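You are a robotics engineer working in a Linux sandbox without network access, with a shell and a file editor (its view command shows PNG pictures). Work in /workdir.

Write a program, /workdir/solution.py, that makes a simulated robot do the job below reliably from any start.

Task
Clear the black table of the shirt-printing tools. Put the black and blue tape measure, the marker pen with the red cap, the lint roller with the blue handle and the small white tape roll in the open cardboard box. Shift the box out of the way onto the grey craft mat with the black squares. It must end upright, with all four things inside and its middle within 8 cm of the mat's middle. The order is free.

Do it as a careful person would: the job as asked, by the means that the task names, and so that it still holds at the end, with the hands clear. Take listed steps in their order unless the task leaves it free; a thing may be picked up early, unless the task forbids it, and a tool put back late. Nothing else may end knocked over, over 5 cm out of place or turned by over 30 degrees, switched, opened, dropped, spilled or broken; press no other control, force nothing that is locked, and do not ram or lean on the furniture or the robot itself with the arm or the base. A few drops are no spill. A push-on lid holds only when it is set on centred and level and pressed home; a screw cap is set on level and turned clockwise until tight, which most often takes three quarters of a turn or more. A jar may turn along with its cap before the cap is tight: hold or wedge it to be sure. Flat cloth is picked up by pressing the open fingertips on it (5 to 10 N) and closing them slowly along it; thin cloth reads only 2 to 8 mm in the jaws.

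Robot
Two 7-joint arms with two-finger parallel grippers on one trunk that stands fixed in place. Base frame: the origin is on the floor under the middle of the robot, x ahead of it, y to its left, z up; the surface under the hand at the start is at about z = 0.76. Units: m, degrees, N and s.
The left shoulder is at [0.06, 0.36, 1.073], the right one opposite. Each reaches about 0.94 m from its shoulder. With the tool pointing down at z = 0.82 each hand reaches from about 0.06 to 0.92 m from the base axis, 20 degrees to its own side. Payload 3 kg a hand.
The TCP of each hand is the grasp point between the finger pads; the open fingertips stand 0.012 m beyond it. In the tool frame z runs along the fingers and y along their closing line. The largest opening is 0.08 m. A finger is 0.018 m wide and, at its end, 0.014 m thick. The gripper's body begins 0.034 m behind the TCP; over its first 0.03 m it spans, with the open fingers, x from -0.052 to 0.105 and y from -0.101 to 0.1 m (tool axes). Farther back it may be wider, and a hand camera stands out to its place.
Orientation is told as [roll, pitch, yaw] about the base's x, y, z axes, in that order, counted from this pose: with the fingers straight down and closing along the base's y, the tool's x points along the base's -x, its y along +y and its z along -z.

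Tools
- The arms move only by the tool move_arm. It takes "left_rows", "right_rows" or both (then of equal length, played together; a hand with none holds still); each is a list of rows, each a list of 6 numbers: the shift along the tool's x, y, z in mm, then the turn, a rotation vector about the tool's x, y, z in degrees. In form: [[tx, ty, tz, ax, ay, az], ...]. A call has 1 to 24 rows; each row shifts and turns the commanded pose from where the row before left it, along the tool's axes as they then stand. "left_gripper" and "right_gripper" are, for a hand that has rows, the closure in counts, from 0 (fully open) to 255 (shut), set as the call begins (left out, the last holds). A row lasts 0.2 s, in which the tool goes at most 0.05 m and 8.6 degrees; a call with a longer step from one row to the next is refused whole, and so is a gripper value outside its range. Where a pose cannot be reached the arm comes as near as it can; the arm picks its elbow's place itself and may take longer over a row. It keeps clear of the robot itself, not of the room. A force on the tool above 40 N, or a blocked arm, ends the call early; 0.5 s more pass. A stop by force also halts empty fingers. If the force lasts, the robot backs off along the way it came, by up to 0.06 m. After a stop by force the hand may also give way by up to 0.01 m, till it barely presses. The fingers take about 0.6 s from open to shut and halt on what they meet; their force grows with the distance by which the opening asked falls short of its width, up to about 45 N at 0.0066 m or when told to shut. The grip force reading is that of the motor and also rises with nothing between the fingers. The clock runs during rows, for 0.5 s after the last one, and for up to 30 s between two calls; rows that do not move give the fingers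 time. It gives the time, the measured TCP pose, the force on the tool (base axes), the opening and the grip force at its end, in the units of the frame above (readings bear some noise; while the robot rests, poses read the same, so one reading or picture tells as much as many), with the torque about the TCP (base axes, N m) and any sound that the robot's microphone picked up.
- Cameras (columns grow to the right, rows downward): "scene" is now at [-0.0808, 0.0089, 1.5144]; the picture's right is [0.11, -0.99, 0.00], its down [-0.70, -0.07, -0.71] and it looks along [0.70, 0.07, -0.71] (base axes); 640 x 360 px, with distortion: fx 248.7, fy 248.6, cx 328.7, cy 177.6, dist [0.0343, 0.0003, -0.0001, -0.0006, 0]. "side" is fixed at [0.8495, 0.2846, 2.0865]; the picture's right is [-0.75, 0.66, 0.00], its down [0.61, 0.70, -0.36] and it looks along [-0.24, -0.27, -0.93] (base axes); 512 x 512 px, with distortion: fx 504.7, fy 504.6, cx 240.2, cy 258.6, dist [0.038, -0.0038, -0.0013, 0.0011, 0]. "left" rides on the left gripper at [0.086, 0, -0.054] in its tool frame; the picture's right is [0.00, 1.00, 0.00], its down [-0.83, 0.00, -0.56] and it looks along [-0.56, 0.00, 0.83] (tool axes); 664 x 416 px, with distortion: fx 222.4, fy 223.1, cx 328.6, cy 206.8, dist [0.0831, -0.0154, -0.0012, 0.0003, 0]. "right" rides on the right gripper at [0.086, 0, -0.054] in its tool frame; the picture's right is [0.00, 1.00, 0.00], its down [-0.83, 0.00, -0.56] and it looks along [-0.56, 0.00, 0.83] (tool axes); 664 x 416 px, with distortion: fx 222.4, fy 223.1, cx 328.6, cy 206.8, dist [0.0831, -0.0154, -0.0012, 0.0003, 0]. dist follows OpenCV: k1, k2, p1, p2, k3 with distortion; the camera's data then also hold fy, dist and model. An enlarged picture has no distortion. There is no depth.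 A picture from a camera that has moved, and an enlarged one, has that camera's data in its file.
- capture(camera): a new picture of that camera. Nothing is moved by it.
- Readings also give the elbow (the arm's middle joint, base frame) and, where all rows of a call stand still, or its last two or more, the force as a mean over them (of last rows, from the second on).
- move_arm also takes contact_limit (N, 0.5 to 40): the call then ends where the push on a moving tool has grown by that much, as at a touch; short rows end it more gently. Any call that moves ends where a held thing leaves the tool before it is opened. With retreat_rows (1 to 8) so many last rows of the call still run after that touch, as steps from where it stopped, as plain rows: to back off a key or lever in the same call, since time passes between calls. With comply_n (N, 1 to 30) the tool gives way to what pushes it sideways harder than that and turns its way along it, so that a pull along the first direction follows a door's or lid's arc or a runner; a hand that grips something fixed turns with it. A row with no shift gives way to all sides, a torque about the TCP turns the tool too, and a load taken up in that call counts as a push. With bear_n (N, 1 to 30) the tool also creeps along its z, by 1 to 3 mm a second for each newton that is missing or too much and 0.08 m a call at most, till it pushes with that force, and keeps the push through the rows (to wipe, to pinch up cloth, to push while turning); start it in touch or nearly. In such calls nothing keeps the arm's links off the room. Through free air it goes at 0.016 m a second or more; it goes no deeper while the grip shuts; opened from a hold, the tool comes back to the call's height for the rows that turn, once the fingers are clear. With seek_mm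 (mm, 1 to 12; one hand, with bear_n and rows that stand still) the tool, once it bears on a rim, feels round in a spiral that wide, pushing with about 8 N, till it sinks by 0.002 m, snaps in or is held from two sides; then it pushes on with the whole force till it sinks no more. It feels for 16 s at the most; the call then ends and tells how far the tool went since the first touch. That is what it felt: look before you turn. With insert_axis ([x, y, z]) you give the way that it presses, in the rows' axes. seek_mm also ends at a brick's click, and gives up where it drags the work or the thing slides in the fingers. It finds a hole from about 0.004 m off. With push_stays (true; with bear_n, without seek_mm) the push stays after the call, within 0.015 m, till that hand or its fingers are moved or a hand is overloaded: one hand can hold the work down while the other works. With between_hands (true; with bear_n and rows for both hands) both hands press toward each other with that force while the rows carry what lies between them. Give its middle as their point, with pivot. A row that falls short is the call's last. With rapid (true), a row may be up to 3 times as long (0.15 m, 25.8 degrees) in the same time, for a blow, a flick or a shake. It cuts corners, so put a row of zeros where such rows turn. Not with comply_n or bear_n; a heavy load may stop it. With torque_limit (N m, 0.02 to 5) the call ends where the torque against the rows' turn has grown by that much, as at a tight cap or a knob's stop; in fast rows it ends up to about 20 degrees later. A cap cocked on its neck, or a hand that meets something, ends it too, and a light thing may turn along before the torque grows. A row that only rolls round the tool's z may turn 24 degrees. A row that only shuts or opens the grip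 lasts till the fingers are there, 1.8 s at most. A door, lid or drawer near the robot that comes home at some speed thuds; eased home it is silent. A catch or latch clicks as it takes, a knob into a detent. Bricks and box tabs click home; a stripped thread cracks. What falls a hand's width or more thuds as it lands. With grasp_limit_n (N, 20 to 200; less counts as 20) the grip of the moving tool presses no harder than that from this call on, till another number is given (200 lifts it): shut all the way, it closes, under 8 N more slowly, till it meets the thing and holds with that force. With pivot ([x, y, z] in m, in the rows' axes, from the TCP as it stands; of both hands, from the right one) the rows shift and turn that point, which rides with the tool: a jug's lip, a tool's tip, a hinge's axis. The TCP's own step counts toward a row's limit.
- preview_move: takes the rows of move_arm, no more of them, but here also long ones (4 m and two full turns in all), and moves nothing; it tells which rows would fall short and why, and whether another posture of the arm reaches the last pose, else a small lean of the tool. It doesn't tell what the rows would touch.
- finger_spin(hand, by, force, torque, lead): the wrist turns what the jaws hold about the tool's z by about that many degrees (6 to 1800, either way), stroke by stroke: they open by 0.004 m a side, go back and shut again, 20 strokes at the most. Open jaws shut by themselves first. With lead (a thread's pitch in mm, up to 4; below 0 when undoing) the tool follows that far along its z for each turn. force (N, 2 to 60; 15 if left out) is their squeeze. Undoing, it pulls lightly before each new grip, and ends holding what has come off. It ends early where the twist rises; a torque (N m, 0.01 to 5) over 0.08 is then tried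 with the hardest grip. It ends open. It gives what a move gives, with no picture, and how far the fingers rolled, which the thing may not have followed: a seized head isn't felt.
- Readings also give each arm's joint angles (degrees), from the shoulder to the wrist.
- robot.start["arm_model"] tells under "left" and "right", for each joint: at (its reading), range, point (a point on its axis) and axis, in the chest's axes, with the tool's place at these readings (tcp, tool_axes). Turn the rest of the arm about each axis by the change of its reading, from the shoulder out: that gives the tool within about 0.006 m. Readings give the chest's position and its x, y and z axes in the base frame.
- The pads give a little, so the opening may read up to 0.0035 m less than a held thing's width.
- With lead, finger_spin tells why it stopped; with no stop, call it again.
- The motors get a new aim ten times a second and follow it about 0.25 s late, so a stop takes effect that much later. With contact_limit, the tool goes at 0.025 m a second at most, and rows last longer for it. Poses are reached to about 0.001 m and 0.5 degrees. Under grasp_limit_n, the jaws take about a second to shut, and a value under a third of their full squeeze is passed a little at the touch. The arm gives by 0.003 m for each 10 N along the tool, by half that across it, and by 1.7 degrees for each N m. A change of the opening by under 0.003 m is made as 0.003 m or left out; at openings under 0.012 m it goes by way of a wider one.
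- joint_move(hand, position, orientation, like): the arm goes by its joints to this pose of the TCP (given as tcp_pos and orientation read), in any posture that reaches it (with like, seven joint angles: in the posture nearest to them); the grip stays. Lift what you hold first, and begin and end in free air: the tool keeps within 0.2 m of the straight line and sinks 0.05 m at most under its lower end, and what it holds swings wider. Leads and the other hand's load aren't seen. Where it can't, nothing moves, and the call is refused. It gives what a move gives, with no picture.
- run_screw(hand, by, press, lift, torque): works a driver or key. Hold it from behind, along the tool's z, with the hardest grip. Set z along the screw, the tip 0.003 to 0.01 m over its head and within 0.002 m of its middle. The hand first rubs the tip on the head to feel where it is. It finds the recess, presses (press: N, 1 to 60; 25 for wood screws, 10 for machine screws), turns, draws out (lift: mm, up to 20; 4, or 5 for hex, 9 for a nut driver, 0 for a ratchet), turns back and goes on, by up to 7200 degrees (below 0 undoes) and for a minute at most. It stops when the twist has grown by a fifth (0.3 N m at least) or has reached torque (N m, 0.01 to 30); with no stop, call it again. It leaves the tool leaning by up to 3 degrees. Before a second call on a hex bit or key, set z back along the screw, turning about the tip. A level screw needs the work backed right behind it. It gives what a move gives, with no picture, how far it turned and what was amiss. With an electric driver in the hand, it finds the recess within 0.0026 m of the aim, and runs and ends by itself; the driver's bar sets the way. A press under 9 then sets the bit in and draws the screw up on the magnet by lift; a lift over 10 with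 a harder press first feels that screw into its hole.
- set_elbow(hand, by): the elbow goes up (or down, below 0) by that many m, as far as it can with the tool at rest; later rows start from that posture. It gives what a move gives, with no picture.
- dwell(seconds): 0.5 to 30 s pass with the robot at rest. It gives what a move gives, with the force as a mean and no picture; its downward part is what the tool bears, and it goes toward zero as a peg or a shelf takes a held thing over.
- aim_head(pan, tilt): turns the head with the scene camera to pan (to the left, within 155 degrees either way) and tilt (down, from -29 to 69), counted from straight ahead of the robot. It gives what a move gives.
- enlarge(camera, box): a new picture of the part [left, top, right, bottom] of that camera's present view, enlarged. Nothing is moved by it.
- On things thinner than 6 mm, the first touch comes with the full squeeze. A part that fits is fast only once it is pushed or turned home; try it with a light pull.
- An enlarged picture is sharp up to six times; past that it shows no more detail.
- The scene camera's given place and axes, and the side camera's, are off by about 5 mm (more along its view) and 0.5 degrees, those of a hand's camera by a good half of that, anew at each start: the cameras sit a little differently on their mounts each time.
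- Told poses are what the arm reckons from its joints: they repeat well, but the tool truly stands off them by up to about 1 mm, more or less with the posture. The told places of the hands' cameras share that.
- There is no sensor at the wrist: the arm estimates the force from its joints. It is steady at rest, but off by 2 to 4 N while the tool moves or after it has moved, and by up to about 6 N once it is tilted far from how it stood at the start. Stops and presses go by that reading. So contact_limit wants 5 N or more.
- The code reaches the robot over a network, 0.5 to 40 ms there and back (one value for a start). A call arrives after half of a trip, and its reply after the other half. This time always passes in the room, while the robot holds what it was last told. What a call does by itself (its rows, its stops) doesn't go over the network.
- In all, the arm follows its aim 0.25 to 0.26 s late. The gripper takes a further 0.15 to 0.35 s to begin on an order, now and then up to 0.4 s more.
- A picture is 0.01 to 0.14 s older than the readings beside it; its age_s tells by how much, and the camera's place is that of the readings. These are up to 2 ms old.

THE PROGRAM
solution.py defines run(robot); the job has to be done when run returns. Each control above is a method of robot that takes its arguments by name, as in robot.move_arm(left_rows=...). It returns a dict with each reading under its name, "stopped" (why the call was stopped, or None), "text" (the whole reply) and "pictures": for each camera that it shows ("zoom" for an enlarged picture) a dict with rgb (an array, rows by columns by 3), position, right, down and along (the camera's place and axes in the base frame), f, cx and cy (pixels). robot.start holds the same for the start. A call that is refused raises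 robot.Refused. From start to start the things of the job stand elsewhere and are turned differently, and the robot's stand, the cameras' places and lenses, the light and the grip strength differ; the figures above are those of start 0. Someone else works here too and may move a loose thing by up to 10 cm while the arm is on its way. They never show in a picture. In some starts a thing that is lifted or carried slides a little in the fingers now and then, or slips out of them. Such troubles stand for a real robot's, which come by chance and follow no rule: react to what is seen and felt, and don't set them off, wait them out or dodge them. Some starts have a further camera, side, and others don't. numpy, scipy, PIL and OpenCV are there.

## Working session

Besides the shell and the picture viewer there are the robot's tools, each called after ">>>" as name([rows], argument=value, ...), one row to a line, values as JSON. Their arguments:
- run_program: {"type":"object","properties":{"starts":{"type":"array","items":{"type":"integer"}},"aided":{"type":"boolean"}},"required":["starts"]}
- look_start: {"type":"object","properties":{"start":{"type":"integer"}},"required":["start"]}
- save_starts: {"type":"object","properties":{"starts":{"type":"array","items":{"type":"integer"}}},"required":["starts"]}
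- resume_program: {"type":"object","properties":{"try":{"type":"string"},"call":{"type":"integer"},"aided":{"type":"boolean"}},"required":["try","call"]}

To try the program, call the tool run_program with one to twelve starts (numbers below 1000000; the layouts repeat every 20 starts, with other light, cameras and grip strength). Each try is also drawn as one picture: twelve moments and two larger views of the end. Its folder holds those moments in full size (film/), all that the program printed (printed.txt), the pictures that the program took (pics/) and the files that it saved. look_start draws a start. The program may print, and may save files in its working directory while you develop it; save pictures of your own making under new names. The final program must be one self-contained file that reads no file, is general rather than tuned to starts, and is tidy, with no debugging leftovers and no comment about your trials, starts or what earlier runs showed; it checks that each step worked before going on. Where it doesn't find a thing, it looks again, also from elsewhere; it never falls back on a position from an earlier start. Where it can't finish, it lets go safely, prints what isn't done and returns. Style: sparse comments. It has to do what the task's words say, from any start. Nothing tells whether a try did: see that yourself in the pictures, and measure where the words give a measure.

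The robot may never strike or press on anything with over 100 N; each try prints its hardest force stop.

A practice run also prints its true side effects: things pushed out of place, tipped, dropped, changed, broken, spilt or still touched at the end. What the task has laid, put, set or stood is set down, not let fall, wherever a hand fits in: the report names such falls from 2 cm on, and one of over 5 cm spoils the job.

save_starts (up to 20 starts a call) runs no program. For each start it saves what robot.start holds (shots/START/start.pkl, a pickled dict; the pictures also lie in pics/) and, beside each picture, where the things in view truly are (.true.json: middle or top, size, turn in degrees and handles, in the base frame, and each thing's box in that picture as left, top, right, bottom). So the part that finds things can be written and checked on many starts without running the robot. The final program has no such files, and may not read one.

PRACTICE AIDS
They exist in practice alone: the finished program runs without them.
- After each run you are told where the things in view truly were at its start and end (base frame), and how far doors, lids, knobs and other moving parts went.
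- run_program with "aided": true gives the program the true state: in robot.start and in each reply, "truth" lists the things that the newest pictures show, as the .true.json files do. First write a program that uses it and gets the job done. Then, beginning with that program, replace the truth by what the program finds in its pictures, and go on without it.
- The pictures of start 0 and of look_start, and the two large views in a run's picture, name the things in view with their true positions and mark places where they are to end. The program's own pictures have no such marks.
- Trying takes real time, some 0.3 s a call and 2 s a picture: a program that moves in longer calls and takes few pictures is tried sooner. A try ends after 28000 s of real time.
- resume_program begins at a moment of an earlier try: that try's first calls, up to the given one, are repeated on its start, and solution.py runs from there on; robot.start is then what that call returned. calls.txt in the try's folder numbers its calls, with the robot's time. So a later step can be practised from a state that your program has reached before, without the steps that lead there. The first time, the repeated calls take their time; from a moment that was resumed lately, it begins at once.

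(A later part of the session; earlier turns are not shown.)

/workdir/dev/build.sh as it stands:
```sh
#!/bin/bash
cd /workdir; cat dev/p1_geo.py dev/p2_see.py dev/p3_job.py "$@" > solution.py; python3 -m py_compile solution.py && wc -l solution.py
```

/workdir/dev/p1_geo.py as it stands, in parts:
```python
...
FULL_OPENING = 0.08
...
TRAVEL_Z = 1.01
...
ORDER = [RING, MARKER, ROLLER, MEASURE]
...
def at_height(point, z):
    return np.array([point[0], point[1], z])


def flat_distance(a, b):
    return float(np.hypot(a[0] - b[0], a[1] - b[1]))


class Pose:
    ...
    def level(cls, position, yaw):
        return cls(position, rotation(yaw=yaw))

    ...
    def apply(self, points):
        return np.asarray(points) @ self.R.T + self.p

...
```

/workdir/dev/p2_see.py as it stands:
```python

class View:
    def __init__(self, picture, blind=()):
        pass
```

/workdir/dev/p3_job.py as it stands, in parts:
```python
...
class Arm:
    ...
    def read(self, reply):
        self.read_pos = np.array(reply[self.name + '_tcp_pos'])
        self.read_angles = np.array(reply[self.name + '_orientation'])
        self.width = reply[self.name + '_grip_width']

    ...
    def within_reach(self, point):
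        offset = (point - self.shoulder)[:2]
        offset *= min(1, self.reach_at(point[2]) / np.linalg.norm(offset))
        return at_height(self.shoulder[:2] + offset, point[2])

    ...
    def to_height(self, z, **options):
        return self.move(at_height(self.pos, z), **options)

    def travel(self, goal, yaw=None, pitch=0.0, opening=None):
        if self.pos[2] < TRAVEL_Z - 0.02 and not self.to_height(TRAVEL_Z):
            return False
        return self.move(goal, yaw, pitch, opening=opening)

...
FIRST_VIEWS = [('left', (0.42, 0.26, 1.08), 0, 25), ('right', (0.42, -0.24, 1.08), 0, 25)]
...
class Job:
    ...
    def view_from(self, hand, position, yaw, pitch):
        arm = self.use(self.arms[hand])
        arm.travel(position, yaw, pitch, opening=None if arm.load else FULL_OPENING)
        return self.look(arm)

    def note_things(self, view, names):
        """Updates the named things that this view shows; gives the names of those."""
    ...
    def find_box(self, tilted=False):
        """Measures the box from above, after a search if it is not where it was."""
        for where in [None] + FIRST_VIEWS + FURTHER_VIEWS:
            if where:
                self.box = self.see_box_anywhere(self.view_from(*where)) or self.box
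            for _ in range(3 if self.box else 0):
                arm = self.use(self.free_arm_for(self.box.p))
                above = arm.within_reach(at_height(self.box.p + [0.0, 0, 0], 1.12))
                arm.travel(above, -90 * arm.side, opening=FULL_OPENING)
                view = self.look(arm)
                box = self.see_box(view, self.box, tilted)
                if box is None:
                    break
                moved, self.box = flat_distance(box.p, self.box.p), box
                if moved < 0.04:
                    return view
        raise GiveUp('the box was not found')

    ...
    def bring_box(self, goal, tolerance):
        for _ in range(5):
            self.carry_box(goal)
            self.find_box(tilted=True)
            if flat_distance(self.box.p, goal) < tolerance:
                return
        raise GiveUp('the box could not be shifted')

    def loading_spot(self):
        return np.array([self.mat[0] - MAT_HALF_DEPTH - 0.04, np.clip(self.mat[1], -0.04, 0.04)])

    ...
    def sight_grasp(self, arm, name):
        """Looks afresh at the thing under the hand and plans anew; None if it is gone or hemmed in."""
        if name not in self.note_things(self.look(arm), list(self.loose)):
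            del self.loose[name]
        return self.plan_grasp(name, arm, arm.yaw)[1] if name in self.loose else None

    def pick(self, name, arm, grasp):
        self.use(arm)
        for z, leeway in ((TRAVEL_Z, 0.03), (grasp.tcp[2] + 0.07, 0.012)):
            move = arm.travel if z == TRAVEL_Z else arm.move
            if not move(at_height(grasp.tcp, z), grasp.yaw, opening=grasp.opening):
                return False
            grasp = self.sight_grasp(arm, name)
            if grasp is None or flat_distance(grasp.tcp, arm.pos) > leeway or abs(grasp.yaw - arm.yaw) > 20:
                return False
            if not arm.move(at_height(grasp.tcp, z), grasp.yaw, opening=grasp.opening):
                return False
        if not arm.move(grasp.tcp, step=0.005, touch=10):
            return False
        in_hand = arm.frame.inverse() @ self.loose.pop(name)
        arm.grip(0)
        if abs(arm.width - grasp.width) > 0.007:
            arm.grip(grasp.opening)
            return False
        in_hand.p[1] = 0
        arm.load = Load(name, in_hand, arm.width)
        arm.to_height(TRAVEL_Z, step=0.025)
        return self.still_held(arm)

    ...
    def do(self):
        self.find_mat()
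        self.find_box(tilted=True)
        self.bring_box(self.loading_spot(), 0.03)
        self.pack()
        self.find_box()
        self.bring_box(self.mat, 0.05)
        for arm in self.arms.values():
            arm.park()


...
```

View /tmp/a.png

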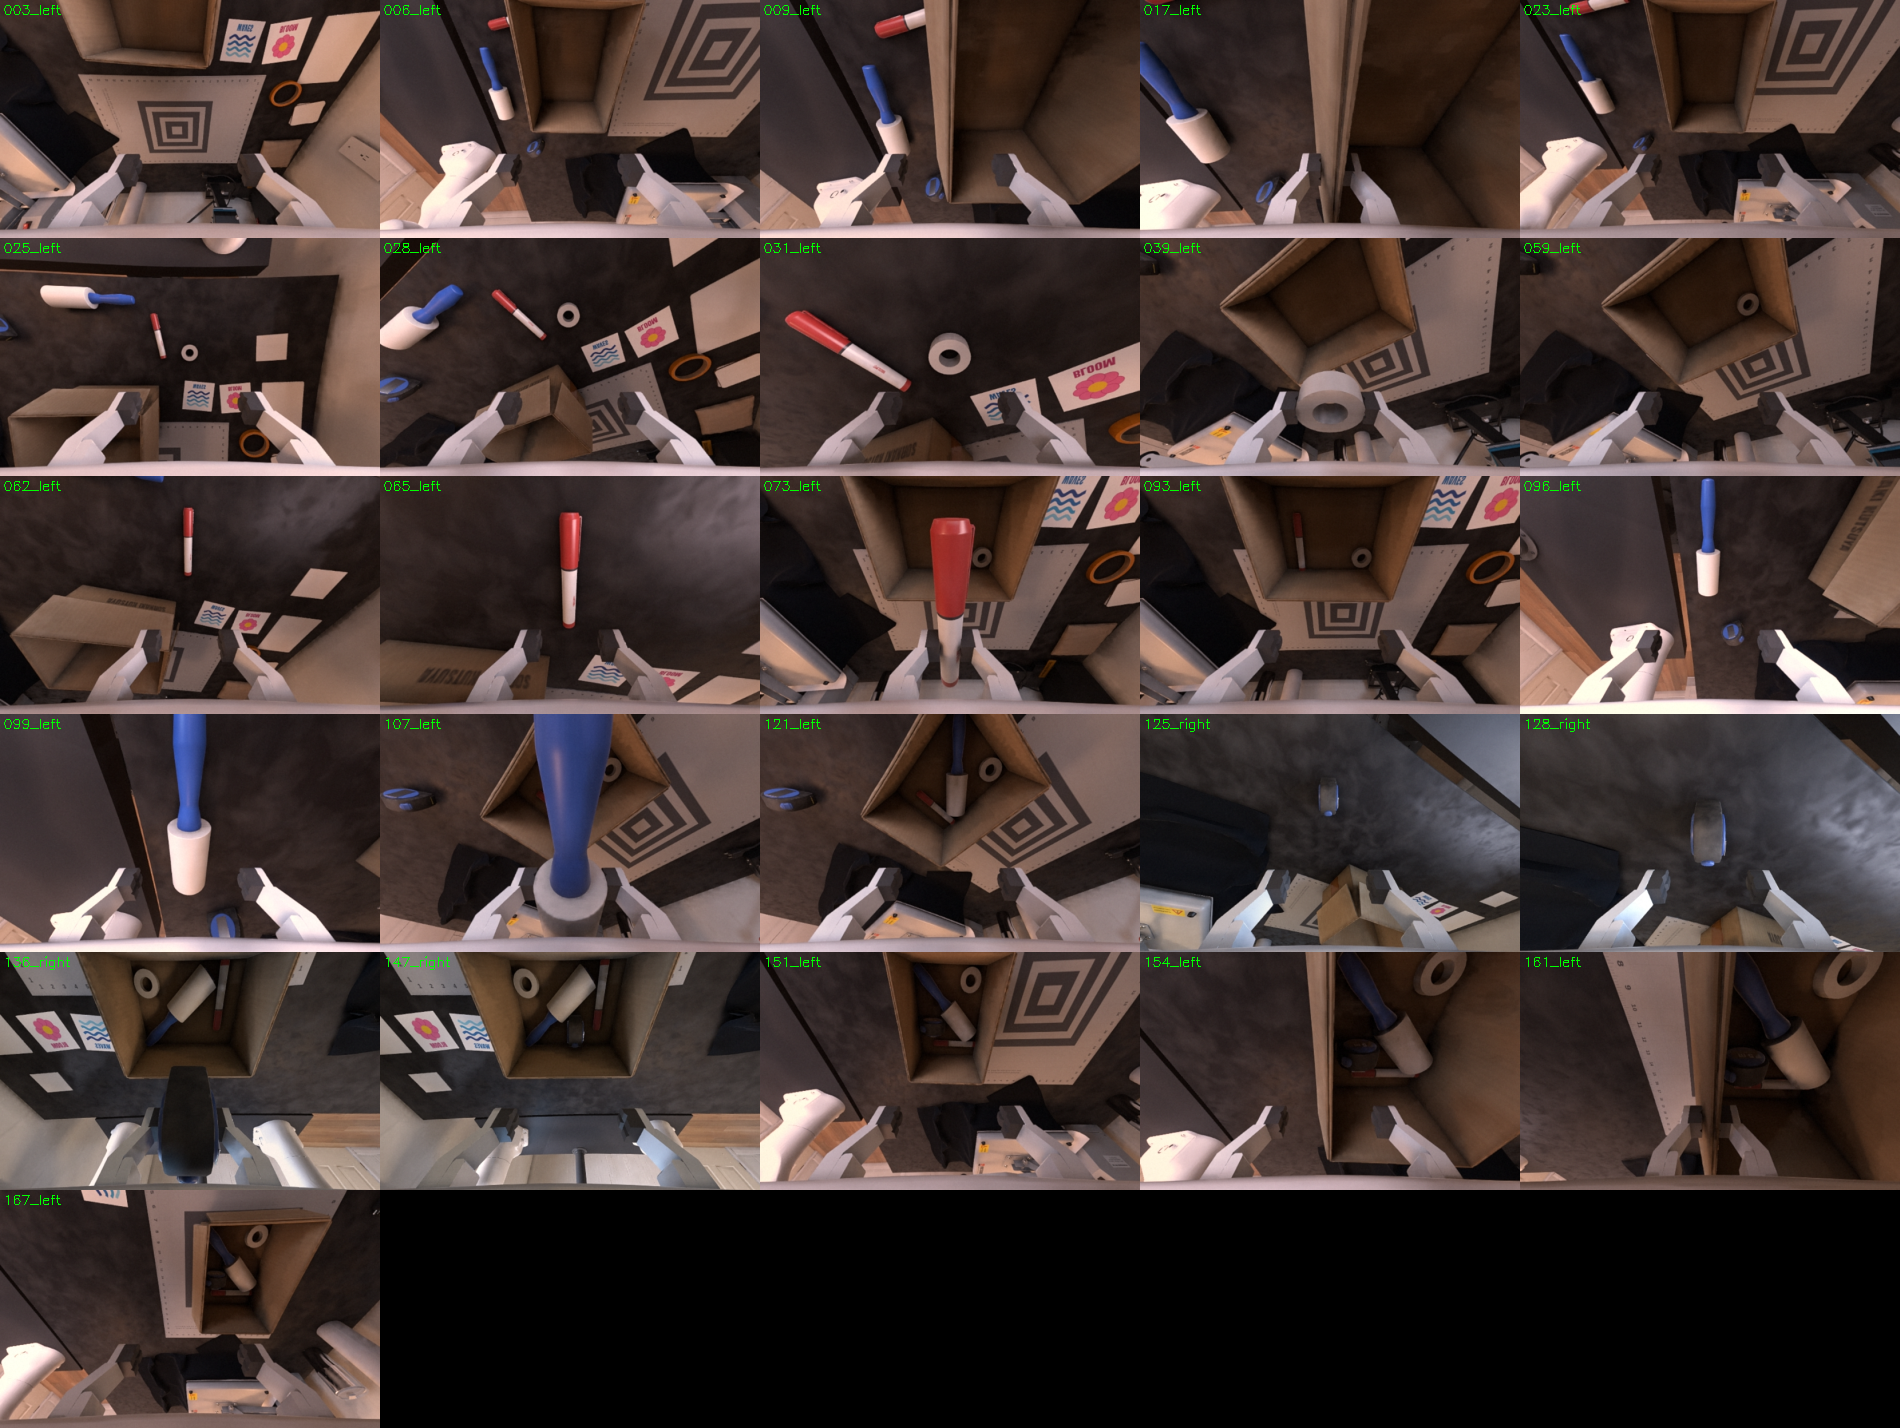

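```bash
cd /workdir
python3 - <<'E'
import re
s=open('/workdir/dev/p3_job.py').read()
s=s.replace("""                above = arm.within_reach(at_height(self.box.p + [0.0, 0, 0], 1.12))
                arm.travel(above, -90 * arm.side, opening=FULL_OPENING)
""","""                above = arm.within_reach(at_height(self.box.p - [0.07, 0, 0], 1.1))
                arm.travel(above, -180 * arm.side, 14, opening=FULL_OPENING)
""")
s=s.replace("""        for z, leeway in ((TRAVEL_Z, 0.03), (grasp.tcp[2] + 0.07, 0.012)):
            move = arm.travel if z == TRAVEL_Z else arm.move
            if not move(at_height(grasp.tcp, z), grasp.yaw, opening=grasp.opening):
                return False
            grasp = self.sight_grasp(arm, name)
            if grasp is None or flat_distance(grasp.tcp, arm.pos) > leeway or abs(grasp.yaw - arm.yaw) > 20:
                return False
            if not arm.move(at_height(grasp.tcp, z), grasp.yaw, opening=grasp.opening):
                return False
""","""        aside = [Pose.level(grasp.tcp, grasp.yaw).apply([0, y, 0]) for y in (-0.08, 0.08)]
        arm.travel(at_height(min(aside, key=lambda p: flat_distance(p, arm.shoulder + [0.4, 0, 0])), TRAVEL_Z), grasp.yaw, opening=FULL_OPENING)
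        grasp = self.sight_grasp(arm, name)
        if grasp is None:
            return False
        hover = grasp.tcp[2] + 0.07
        if not (arm.move(at_height(grasp.tcp, TRAVEL_Z), grasp.yaw, opening=grasp.opening) and arm.to_height(hover, step=0.03)):
            return False
        grasp = self.sight_grasp(arm, name)
        if grasp is None or flat_distance(grasp.tcp, arm.pos) > 0.02 or abs(grasp.yaw - arm.yaw) > 20:
            return False
        if not arm.move(at_height(grasp.tcp, hover), grasp.yaw, opening=grasp.opening):
            return False
""")
s=s.replace("""        self.bring_box(self.loading_spot(), 0.03)
""","""        self.bring_box(self.loading_spot(), 0.03)
        for where in FIRST_VIEWS:
            self.note_things(self.view_from(*where), ORDER)
""")
open('/workdir/dev/p3_job.py','w').write(s)
E
dev/build.sh dev/hook_truth.py
```

```text
638 solution.py
```

>>> run_program(starts=[1,2,3,4,5,6], aided=true)

```text
start 1: the program ran to its end; ended at 245 s after 151 calls; force stops 0; side effects: none; picture: runs/007_start1/film.png
truly, at the start (base frame, m): tape measure middle [0.375, -0.245, 0.793], turned 14.0 degrees; open cardboard box middle [0.546, 0.159, 0.85], turned -88.0 degrees; marker pen middle [0.342, 0.496, 0.769], turned 148.0 degrees; lint roller middle [0.318, 0.1, 0.786], turned -90.0 degrees; white tape roll middle [0.445, 0.178, 0.769], turned 31.0 degrees; craft mat middle [0.94, 0.19, 0.761], turned -90.0 degrees
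truly, at the end (base frame, m): tape measure middle [0.627, 0.024, 0.8], turned 179.0 degrees; open cardboard box middle [0.669, 0.038, 0.841], turned -91.0 degrees; marker pen middle [0.691, -0.036, 0.776], turned 178.0 degrees; lint roller middle [0.513, 0.114, 0.786], turned -68.0 degrees; white tape roll middle [0.728, 0.133, 0.777], turned 22.0 degrees; craft mat middle [0.94, 0.19, 0.761], turned -90.0 degrees; sticky roll middle [0.534, 0.064, 0.786], turned to 0.5 degrees (shut 0.0, open 360.0); blank fabric patch middle [0.45, 0.62, 0.761], its own corners [[0.407, 0.662, 0.761], [0.413, 0.572, 0.761], [0.493, 0.578, 0.761], [0.487, 0.668, 0.761]], 100% lying open
truly, parts that move: sticky roll turns from 0 (shut) to 360 (open) degrees: 0 at the start, 0 to 0.7 on the way, 0.5 at the end
27.9 lift_and_carry [0.5697 0.0409 0.9043] 0.0123 stopped in row 12 (left hand): the force on the tool changed by as much as was asked; the commanded pose now l []
105.7 stow [0.5461 0.2388 1.0441] 0.0 stopped in row 9 (left hand): the held thing left the tool; the commanded pose is now the measured one []
165.4 stow [0.4906 0.0632 1.0394] 0.0 stopped in row 5 (left hand): the held thing left the tool; the commanded pose is now the measured one []
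183.1 stow [0.5408 0.0791 1.0336] 0.0 stopped in row 3 (left hand): the held thing left the tool; the commanded pose is now the measured one []
203.0 stow [ 0.4771 -0.1319  1.0338] 0.0 stopped in row 9 (right hand): the held thing left the tool; the commanded pose is now the measured one []
Not done: stuck

start 2: the program ran to its end; ended at 131 s after 117 calls; force stops 0; side effects: none; picture: runs/007_start2/film.png
truly, at the start (base frame, m): tape measure middle [0.308, -0.414, 0.793], turned 176.0 degrees; open cardboard box middle [0.487, 0.008, 0.84], turned -90.0 degrees; marker pen middle [0.305, 0.142, 0.769], turned 87.0 degrees; lint roller middle [0.267, -0.05, 0.786], turned -90.0 degrees; white tape roll middle [0.268, 0.325, 0.769], turned 62.0 degrees; craft mat middle [0.89, 0.04, 0.761], turned -90.0 degrees; flower transfer middle [0.57, 0.37, 0.76], its own corners [[0.515, 0.414, 0.76], [0.526, 0.315, 0.76], [0.625, 0.325, 0.76], [0.615, 0.425, 0.76]], 100% lying open; wave transfer middle [0.565, 0.245, 0.76], its own corners [[0.52, 0.299, 0.76], [0.511, 0.199, 0.76], [0.61, 0.191, 0.76], [0.619, 0.29, 0.76]], 100% lying open
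truly, at the end (base frame, m): tape measure middle [0.308, -0.414, 0.793], turned 176.0 degrees; open cardboard box middle [0.869, 0.046, 0.842], turned -90.0 degrees; marker pen middle [0.305, 0.142, 0.769], turned 87.0 degrees; lint roller middle [0.267, -0.05, 0.786], turned -90.0 degrees; white tape roll middle [0.268, 0.325, 0.769], turned 62.0 degrees; craft mat middle [0.891, 0.04, 0.761], turned -90.0 degrees; blank fabric patch middle [0.4, 0.47, 0.761], its own corners [[0.357, 0.512, 0.761], [0.363, 0.422, 0.761], [0.443, 0.428, 0.761], [0.437, 0.518, 0.761]], 100% lying open; flower transfer middle [0.57, 0.37, 0.76], its own corners [[0.515, 0.414, 0.76], [0.526, 0.315, 0.76], [0.625, 0.325, 0.76], [0.615, 0.425, 0.76]], 100% lying open
truly, parts that move: sticky roll turns from 0 (shut) to 360 (open) degrees: 0 at the start, 0 to 0 on the way, 0 at the end
120.1 lift_and_carry [0.7775 0.0498 0.9318] 0.0067 stopped in row 3 (left hand): the force on the tool changed by as much as was asked; the commanded pose now li []

start 3: the program ran to its end; ended at 265 s after 155 calls; force stops 0; side effects: none; picture: runs/007_start3/film.png
truly, at the start (base frame, m): tape measure middle [0.389, -0.259, 0.793], turned -19.0 degrees; open cardboard box middle [0.487, 0.108, 0.84], turned -90.0 degrees; marker pen middle [0.341, 0.153, 0.769], turned -63.0 degrees; lint roller middle [0.268, 0.05, 0.786], turned -90.0 degrees; white tape roll middle [0.382, 0.324, 0.769], turned 66.0 degrees; craft mat middle [0.89, 0.14, 0.761], turned -90.0 degrees; wave transfer middle [0.565, 0.345, 0.76], its own corners [[0.52, 0.399, 0.76], [0.511, 0.299, 0.76], [0.611, 0.291, 0.76], [0.619, 0.39, 0.76]], 100% lying open
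truly, at the end (base frame, m): tape measure middle [0.846, 0.123, 0.801], turned -180.0 degrees; open cardboard box middle [0.89, 0.137, 0.842], turned -90.0 degrees; marker pen middle [0.914, 0.064, 0.776], turned 0.0 degrees; lint roller middle [0.887, 0.174, 0.794], turned -47.0 degrees; white tape roll middle [0.945, 0.231, 0.777], turned 75.0 degrees; craft mat middle [0.89, 0.14, 0.761], turned -90.0 degrees; blank fabric patch middle [0.4, 0.57, 0.761], its own corners [[0.357, 0.612, 0.761], [0.363, 0.522, 0.761], [0.443, 0.528, 0.761], [0.437, 0.618, 0.761]], 100% lying open; flower transfer middle [0.57, 0.47, 0.76], its own corners [[0.515, 0.514, 0.76], [0.526, 0.415, 0.76], [0.625, 0.425, 0.76], [0.615, 0.525, 0.76]], 100% lying open; wave transfer middle [0.565, 0.345, 0.76], its own corners [[0.52, 0.399, 0.76], [0.511, 0.299, 0.76], [0.611, 0.291, 0.76], [0.619, 0.39, 0.76]], 100% lying open
truly, parts that move: sticky roll turns from 0 (shut) to 360 (open) degrees: 0 at the start, -0.2 to 0 on the way, -0.2 at the end
22.7 lift_and_carry [0.5189 0.1099 0.9328] 0.0 stopped in row 7 (left hand): the held thing left the tool; the commanded pose is now the measured one []

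start 4: the program ran to its end; ended at 238 s after 142 calls; force stops 0; side effects: none; picture: runs/007_start4/film.png
truly, at the start (base frame, m): tape measure middle [0.392, -0.193, 0.793], turned 16.0 degrees; open cardboard box middle [0.487, 0.008, 0.84], turned -90.0 degrees; marker pen middle [0.356, 0.187, 0.769], turned -40.0 degrees; lint roller middle [0.267, -0.05, 0.786], turned -90.0 degrees; white tape roll middle [0.446, 0.298, 0.769], turned -152.0 degrees; craft mat middle [0.89, 0.04, 0.761], turned -90.0 degrees; flower transfer middle [0.57, 0.37, 0.76], its own corners [[0.515, 0.414, 0.76], [0.526, 0.315, 0.76], [0.625, 0.325, 0.76], [0.615, 0.425, 0.76]], 100% lying open
truly, at the end (base frame, m): tape measure middle [0.83, 0.029, 0.801], turned -179.0 degrees; open cardboard box middle [0.874, 0.044, 0.842], turned -90.0 degrees; marker pen middle [0.898, -0.029, 0.776], turned 1.0 degrees; lint roller middle [0.872, 0.082, 0.794], turned -47.0 degrees; white tape roll middle [0.933, 0.137, 0.777], turned -157.0 degrees; craft mat middle [0.89, 0.04, 0.761], turned -90.0 degrees; blank fabric patch middle [0.4, 0.47, 0.761], its own corners [[0.357, 0.512, 0.761], [0.363, 0.422, 0.761], [0.443, 0.428, 0.761], [0.437, 0.518, 0.761]], 100% lying open; flower transfer middle [0.57, 0.37, 0.76], its own corners [[0.515, 0.414, 0.76], [0.526, 0.315, 0.76], [0.625, 0.325, 0.76], [0.615, 0.425, 0.76]], 100% lying open
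truly, parts that move: sticky roll turns from 0 (shut) to 360 (open) degrees: 0 at the start, -0.2 to 0 on the way, -0.2 at the end

start 5: the program ran to its end; ended at 220 s after 180 calls; force stops 0; side effects: none; picture: runs/007_start5/film.png
truly, at the start (base frame, m): tape measure middle [0.491, -0.034, 0.793], turned -145.0 degrees; open cardboard box middle [0.537, 0.158, 0.84], turned -90.0 degrees; marker pen middle [0.349, 0.398, 0.769], turned 1.0 degrees; lint roller middle [0.318, 0.1, 0.786], turned -90.0 degrees; white tape roll middle [0.322, 0.464, 0.769], turned -112.0 degrees; craft mat middle [0.94, 0.19, 0.761], turned -90.0 degrees; sticky roll middle [0.318, 0.046, 0.786], turned to 0.0 degrees (shut 0.0, open 360.0)
truly, at the end (base frame, m): tape measure middle [0.491, -0.034, 0.793], turned -145.0 degrees; open cardboard box middle [0.897, 0.042, 0.843], turned -90.0 degrees; marker pen middle [0.349, 0.398, 0.769], turned 1.0 degrees; lint roller middle [0.318, 0.1, 0.786], turned -90.0 degrees; white tape roll middle [0.322, 0.464, 0.769], turned -112.0 degrees; craft mat middle [0.94, 0.19, 0.761], turned -90.0 degrees
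truly, parts that move: sticky roll turns from 0 (shut) to 360 (open) degrees: 0 at the start, 0 to 0 on the way, 0 at the end
166.7 pick [0.3218 0.4637 0.8355] 0.08 stopped in row 4 (left hand): the arm was blocked (arm near the robot's body); the commanded pose is now the m []
Not done: the box could not be shifted

start 6: the program ran to its end; ended at 271 s after 166 calls; force stops 0; side effects: none; picture: runs/007_start6/film.png
truly, at the start (base frame, m): tape measure middle [0.467, -0.299, 0.793], turned -134.0 degrees; open cardboard box middle [0.544, 0.112, 0.849], turned -89.0 degrees; marker pen middle [0.402, 0.115, 0.769], turned 30.0 degrees; lint roller middle [0.318, 0.05, 0.786], turned -90.0 degrees; white tape roll middle [0.384, 0.423, 0.769], turned -29.0 degrees; craft mat middle [0.94, 0.14, 0.761], turned -90.0 degrees
truly, at the end (base frame, m): tape measure middle [0.845, 0.026, 0.801], turned -1.0 degrees; open cardboard box middle [0.891, 0.04, 0.842], turned -91.0 degrees; marker pen middle [0.915, -0.033, 0.776], turned 179.0 degrees; lint roller middle [0.887, 0.079, 0.794], turned -47.0 degrees; white tape roll middle [0.954, 0.132, 0.777], turned -30.0 degrees; craft mat middle [0.94, 0.14, 0.761], turned -90.0 degrees; sticky roll middle [0.923, 0.039, 0.794], turned to -22.1 degrees (shut 0.0, open 360.0)
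truly, parts that move: sticky roll turns from 0 (shut) to 360 (open) degrees: 0 at the start, -23.1 to 0 on the way, -22.1 at the end; heat press handle turns from 0 (shut) to 76 (open) degrees: -0 at the start, -0 to -0 on the way, -0 at the end
71.4 lower_into_box [0.6953 0.0653 0.7891] 0.0482 stopped in row 22 (left hand): the force on the tool changed by as much as was asked; the commanded pose now l []
164.0 lower_into_box [0.672  0.0717 0.7947] 0.0508 stopped in row 20 (left hand): the force on the tool changed by as much as was asked; the commanded pose now l []
187.3 pick [ 0.4609 -0.3059  0.9283] 0.0 stopped in row 6 (right hand): the held thing left the tool; the commanded pose is now the measured one []
252.1 lift_and_carry [0.7986 0.0446 0.9303] 0.007 stopped in row 4 (left hand): the force on the tool changed by as much as was asked; the commanded pose now li []
Not done: the box could not be shifted
```

```bash
cd /workdir; ls; ls dev runs; wc -l dev/*.py
```

```text
__pycache__
dev
pics
runs
shots
solution.py
start0
dev:
base.py
build.sh
hook_truth.py
mont.py
p1_geo.py
p2_see.py
p3_job.py

runs:
002_start2
003_start2
004_start1
005_start13
006_start0
007_start1
007_start2
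007_start3
007_start4
007_start5
007_start6
   24 dev/base.py
   37 dev/hook_truth.py
   11 dev/mont.py
  173 dev/p1_geo.py
    5 dev/p2_see.py
  423 dev/p3_job.py
  673 total
```

```bash
cd /workdir; cat dev/p1_geo.py; cat dev/p2_see.py
```

```text
"""Packs four tools into the cardboard box and shifts the box onto the craft mat.

The empty box is first lifted off whatever it rests on and set down at the mat's
edge, where both hands reach it. It is loaded there and then carried to the middle.
"""
import itertools

import cv2
import numpy as np
from scipy.optimize import least_squares, minimize
from scipy.spatial.transform import Rotation

TABLE = 0.76
BOX_HEIGHT = 0.16
RIM = TABLE + BOX_HEIGHT
FLOOR = TABLE + 0.007
BOX_INNER = np.array([0.091, 0.121])
BOX_WALL = np.array([0.095, 0.125])
BOX_RIM = np.array([0.0985, 0.128])
BOX_FLAPS = np.array([0.117, 0.146])
MAT_HALF_DEPTH = 0.232

TOOL_DOWN = np.diag([-1.0, 1.0, -1.0])
FULL_OPENING = 0.08
REACH = 0.785
TRAVEL_Z = 1.01
BOX_VIEW_Z = 1.07

RING, MARKER, ROLLER, MEASURE = 'white tape roll', 'marker pen', 'lint roller', 'tape measure'
ORDER = [RING, MARKER, ROLLER, MEASURE]
WHITE, RED, BLUE, DARK = range(4)
CORNERS = np.array([[1, 1], [-1, 1], [-1, -1], [1, -1]])


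class GiveUp(Exception):
    pass


def rotation(roll=0.0, pitch=0.0, yaw=0.0):
    return Rotation.from_euler('xyz', [roll, pitch, yaw], degrees=True).as_matrix()


def wrap(angle, period=360.0):
    return (angle + period / 2) % period - period / 2


def at_height(point, z):
    return np.array([point[0], point[1], z])


def flat_distance(a, b):
    return float(np.hypot(a[0] - b[0], a[1] - b[1]))


class Pose:
    def __init__(self, position, axes):
        self.p, self.R = np.array(position, float), axes

    @classmethod
    def level(cls, position, yaw):
        return cls(position, rotation(yaw=yaw))

    @property
    def yaw(self):
        return float(np.degrees(np.arctan2(self.R[1, 0], self.R[0, 0])))

    def apply(self, points):
        return np.asarray(points) @ self.R.T + self.p

    def inverse(self):
        return Pose(-self.R.T @ self.p, self.R.T)

    def __matmul__(self, other):
        return Pose(self.apply(other.p), self.R @ other.R)


# ---------------------------------------------------------------- room for the hand

# Spheres (x, y, z, radius) that fill each thing.
SPHERES = {
    RING: np.array([[0.016 * np.cos(a), 0.016 * np.sin(a), 0, 0.009] for a in np.arange(10) * np.pi / 5]),
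    MARKER: np.array([[x, 0, 0, 0.009] for x in np.linspace(-0.059, 0.059, 11)]),
    ROLLER: np.array([[x, 0, 0, 0.026] for x in np.linspace(0.03, 0.082, 5)]
                     + [[x, y, 0, 0.003] for x in (0.009, 0.105) for y in (-0.023, 0.023)]
                     + [[x, 0, 0, 0.013] for x in np.linspace(-0.085, 0.0, 7)] + [[-0.099, 0, 0, 0.0105]]),
    MEASURE: np.array([[x, 0, z, 0.016] for x in (-0.02, 0, 0.02) for z in (-0.0175, 0, 0.0175)]),
}


def columns(name, pose, side=1):
    """Upright columns (x, y, radius, z) round a thing; z is their top, or with side -1 their foot."""
    centres, radii = pose.apply(SPHERES[name][:, :3]), SPHERES[name][:, 3]
    return np.column_stack([centres[:, :2], radii, centres[:, 2] + side * radii])


def hand_columns(opening):
    """Columns (x, y, radius, foot) of the upright hand about its TCP; the camera is towards -x."""
    body = [[0, y, 0.021, 0.034] for y in np.linspace(-0.08, 0.08, 11)]
    body += [[0.011 * sx, 0.096 * sy, 0.006, 0.034] for sx, sy in CORNERS]
    block = [[0.047, y, 0.006, 0.036] for y in (-0.01, 0.01)] + [[0.033, 0, 0.017, 0.036]]
    camera = [[-0.102, y, 0.006, 0.045] for y in (-0.007, 0.007)] + [[-0.086, 0, 0.016, 0.034], [-0.05, 0, 0.015, 0.06]]
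    wrist = [[0, 0, 0.045, 0.1], [0, 0.06, 0.035, 0.1]]
    fingers = [[0, s * (opening / 2 + out), radius, foot] for s in (-1, 1)
               for out, radius, foot in ((0.006, 0.0095, -0.012), (0.015, 0.012, 0.008))]
    return np.array(body + block + camera + wrist + fingers)


def box_columns(box):
    """Columns along the walls and the flaps that hang outside them."""
    rings = []
    for half, z in ((BOX_WALL, BOX_HEIGHT), (BOX_FLAPS - 0.006, BOX_HEIGHT - 0.04)):
        corners = CORNERS * half
        outline = np.vstack([np.linspace(a, b, 24, endpoint=False) for a, b in zip(corners, np.roll(corners, 1, 0))])
        rings.append(box.apply(np.column_stack([outline, np.full(len(outline), z)])))
    points = np.vstack(rings)
    return np.column_stack([points[:, :2], np.full(len(points), 0.007), points[:, 2]])


def clearance(moving, frame, obstacles):
    """The least gap between columns lowered to this frame and standing columns; below 0 they overlap."""
    if not obstacles:
        return np.inf
    fixed = np.vstack(obstacles)
    xy = moving[:, :2] @ frame.R[:2, :2].T + frame.p[:2]
    beside = np.linalg.norm(xy[:, None] - fixed[:, :2], axis=2) - moving[:, 2:3] - fixed[:, 2]
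    above = moving[:, 3:4] + frame.p[2] - fixed[:, 3]
    return float(np.maximum(beside, above).min())


class Room:
    """Where in the box the TCP may be, for these columns turned by this angle."""

    def __init__(self, moving, angle):
        xy = moving[:, :2] @ rotation(yaw=angle)[:2, :2].T
        low = -BOX_INNER - (xy - moving[:, 2:3]).min(0)
        high = BOX_INNER - (xy + moving[:, 2:3]).max(0)
        self.middle, self.play = (low + high) / 2, (high - low) / 2

    def spot(self, share):
        return self.middle + np.array(share) * np.maximum(self.play - 0.002, 0)


class Grasp:
    def __init__(self, tcp, yaw, width, opening, cost):
        self.tcp, self.yaw, self.width, self.opening, self.cost = tcp, yaw, width, opening, cost


def grasps(name, pose):
    """Upright grasps of a thing as it lies, such that it will fit into the box with the hand."""
    def heading(axis):
        return np.degrees(np.arctan2(axis[1], axis[0]))

    flips = (0, 180)
    # Each option: yaw, TCP ahead of the thing's middle, TCP above it, width, cost.
    if name == MARKER:
        options = [(pose.yaw + flip, ahead, up, 0.017, abs(ahead - 0.015) + 2 * (up - 0.005))
                   for flip in flips for ahead in (0.015, 0.005, 0.03, 0.045) for up in (0.005, 0.009)]
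    elif name == ROLLER:
        options = [(pose.yaw, 0.012, 0.0, 0.052, 0), (pose.yaw + 180, -0.012, 0.0, 0.052, 0.02)]
    elif name == RING and abs(pose.R[2, 2]) > 0.7:
        options = [(yaw, 0, up, 0.05, 2 * (up - 0.005)) for yaw in range(-180, 180, 15) for up in (0.005, 0.01)]
    elif name == RING:
        options = [(heading(pose.R[:, 2]) + 90 + flip, 0, 0.012, 0.018, 0) for flip in flips]
    elif abs(pose.R[2, 1]) < 0.7:
        options = [(heading(pose.R[:, 1]) + 90 + flip, ahead, 0.012, 0.032, abs(ahead + 0.01))
                   for flip in flips for ahead in (-0.01, 0.0)]
    else:
        options = [(heading(pose.R[:, 2]) + 90 + flip, 0, 0.003, 0.067, 0) for flip in flips]
    for yaw, ahead, up, width, cost in options:
        tcp = Pose.level(pose.p, yaw).apply([ahead, 0, up])
        for spare, dearer in ((0.03, 0), (0.014, 0.02)):
            yield Grasp(tcp, yaw, width, min(width + spare, FULL_OPENING), cost + dearer)


class View:
    def __init__(self, picture, blind=()):
        pass
```

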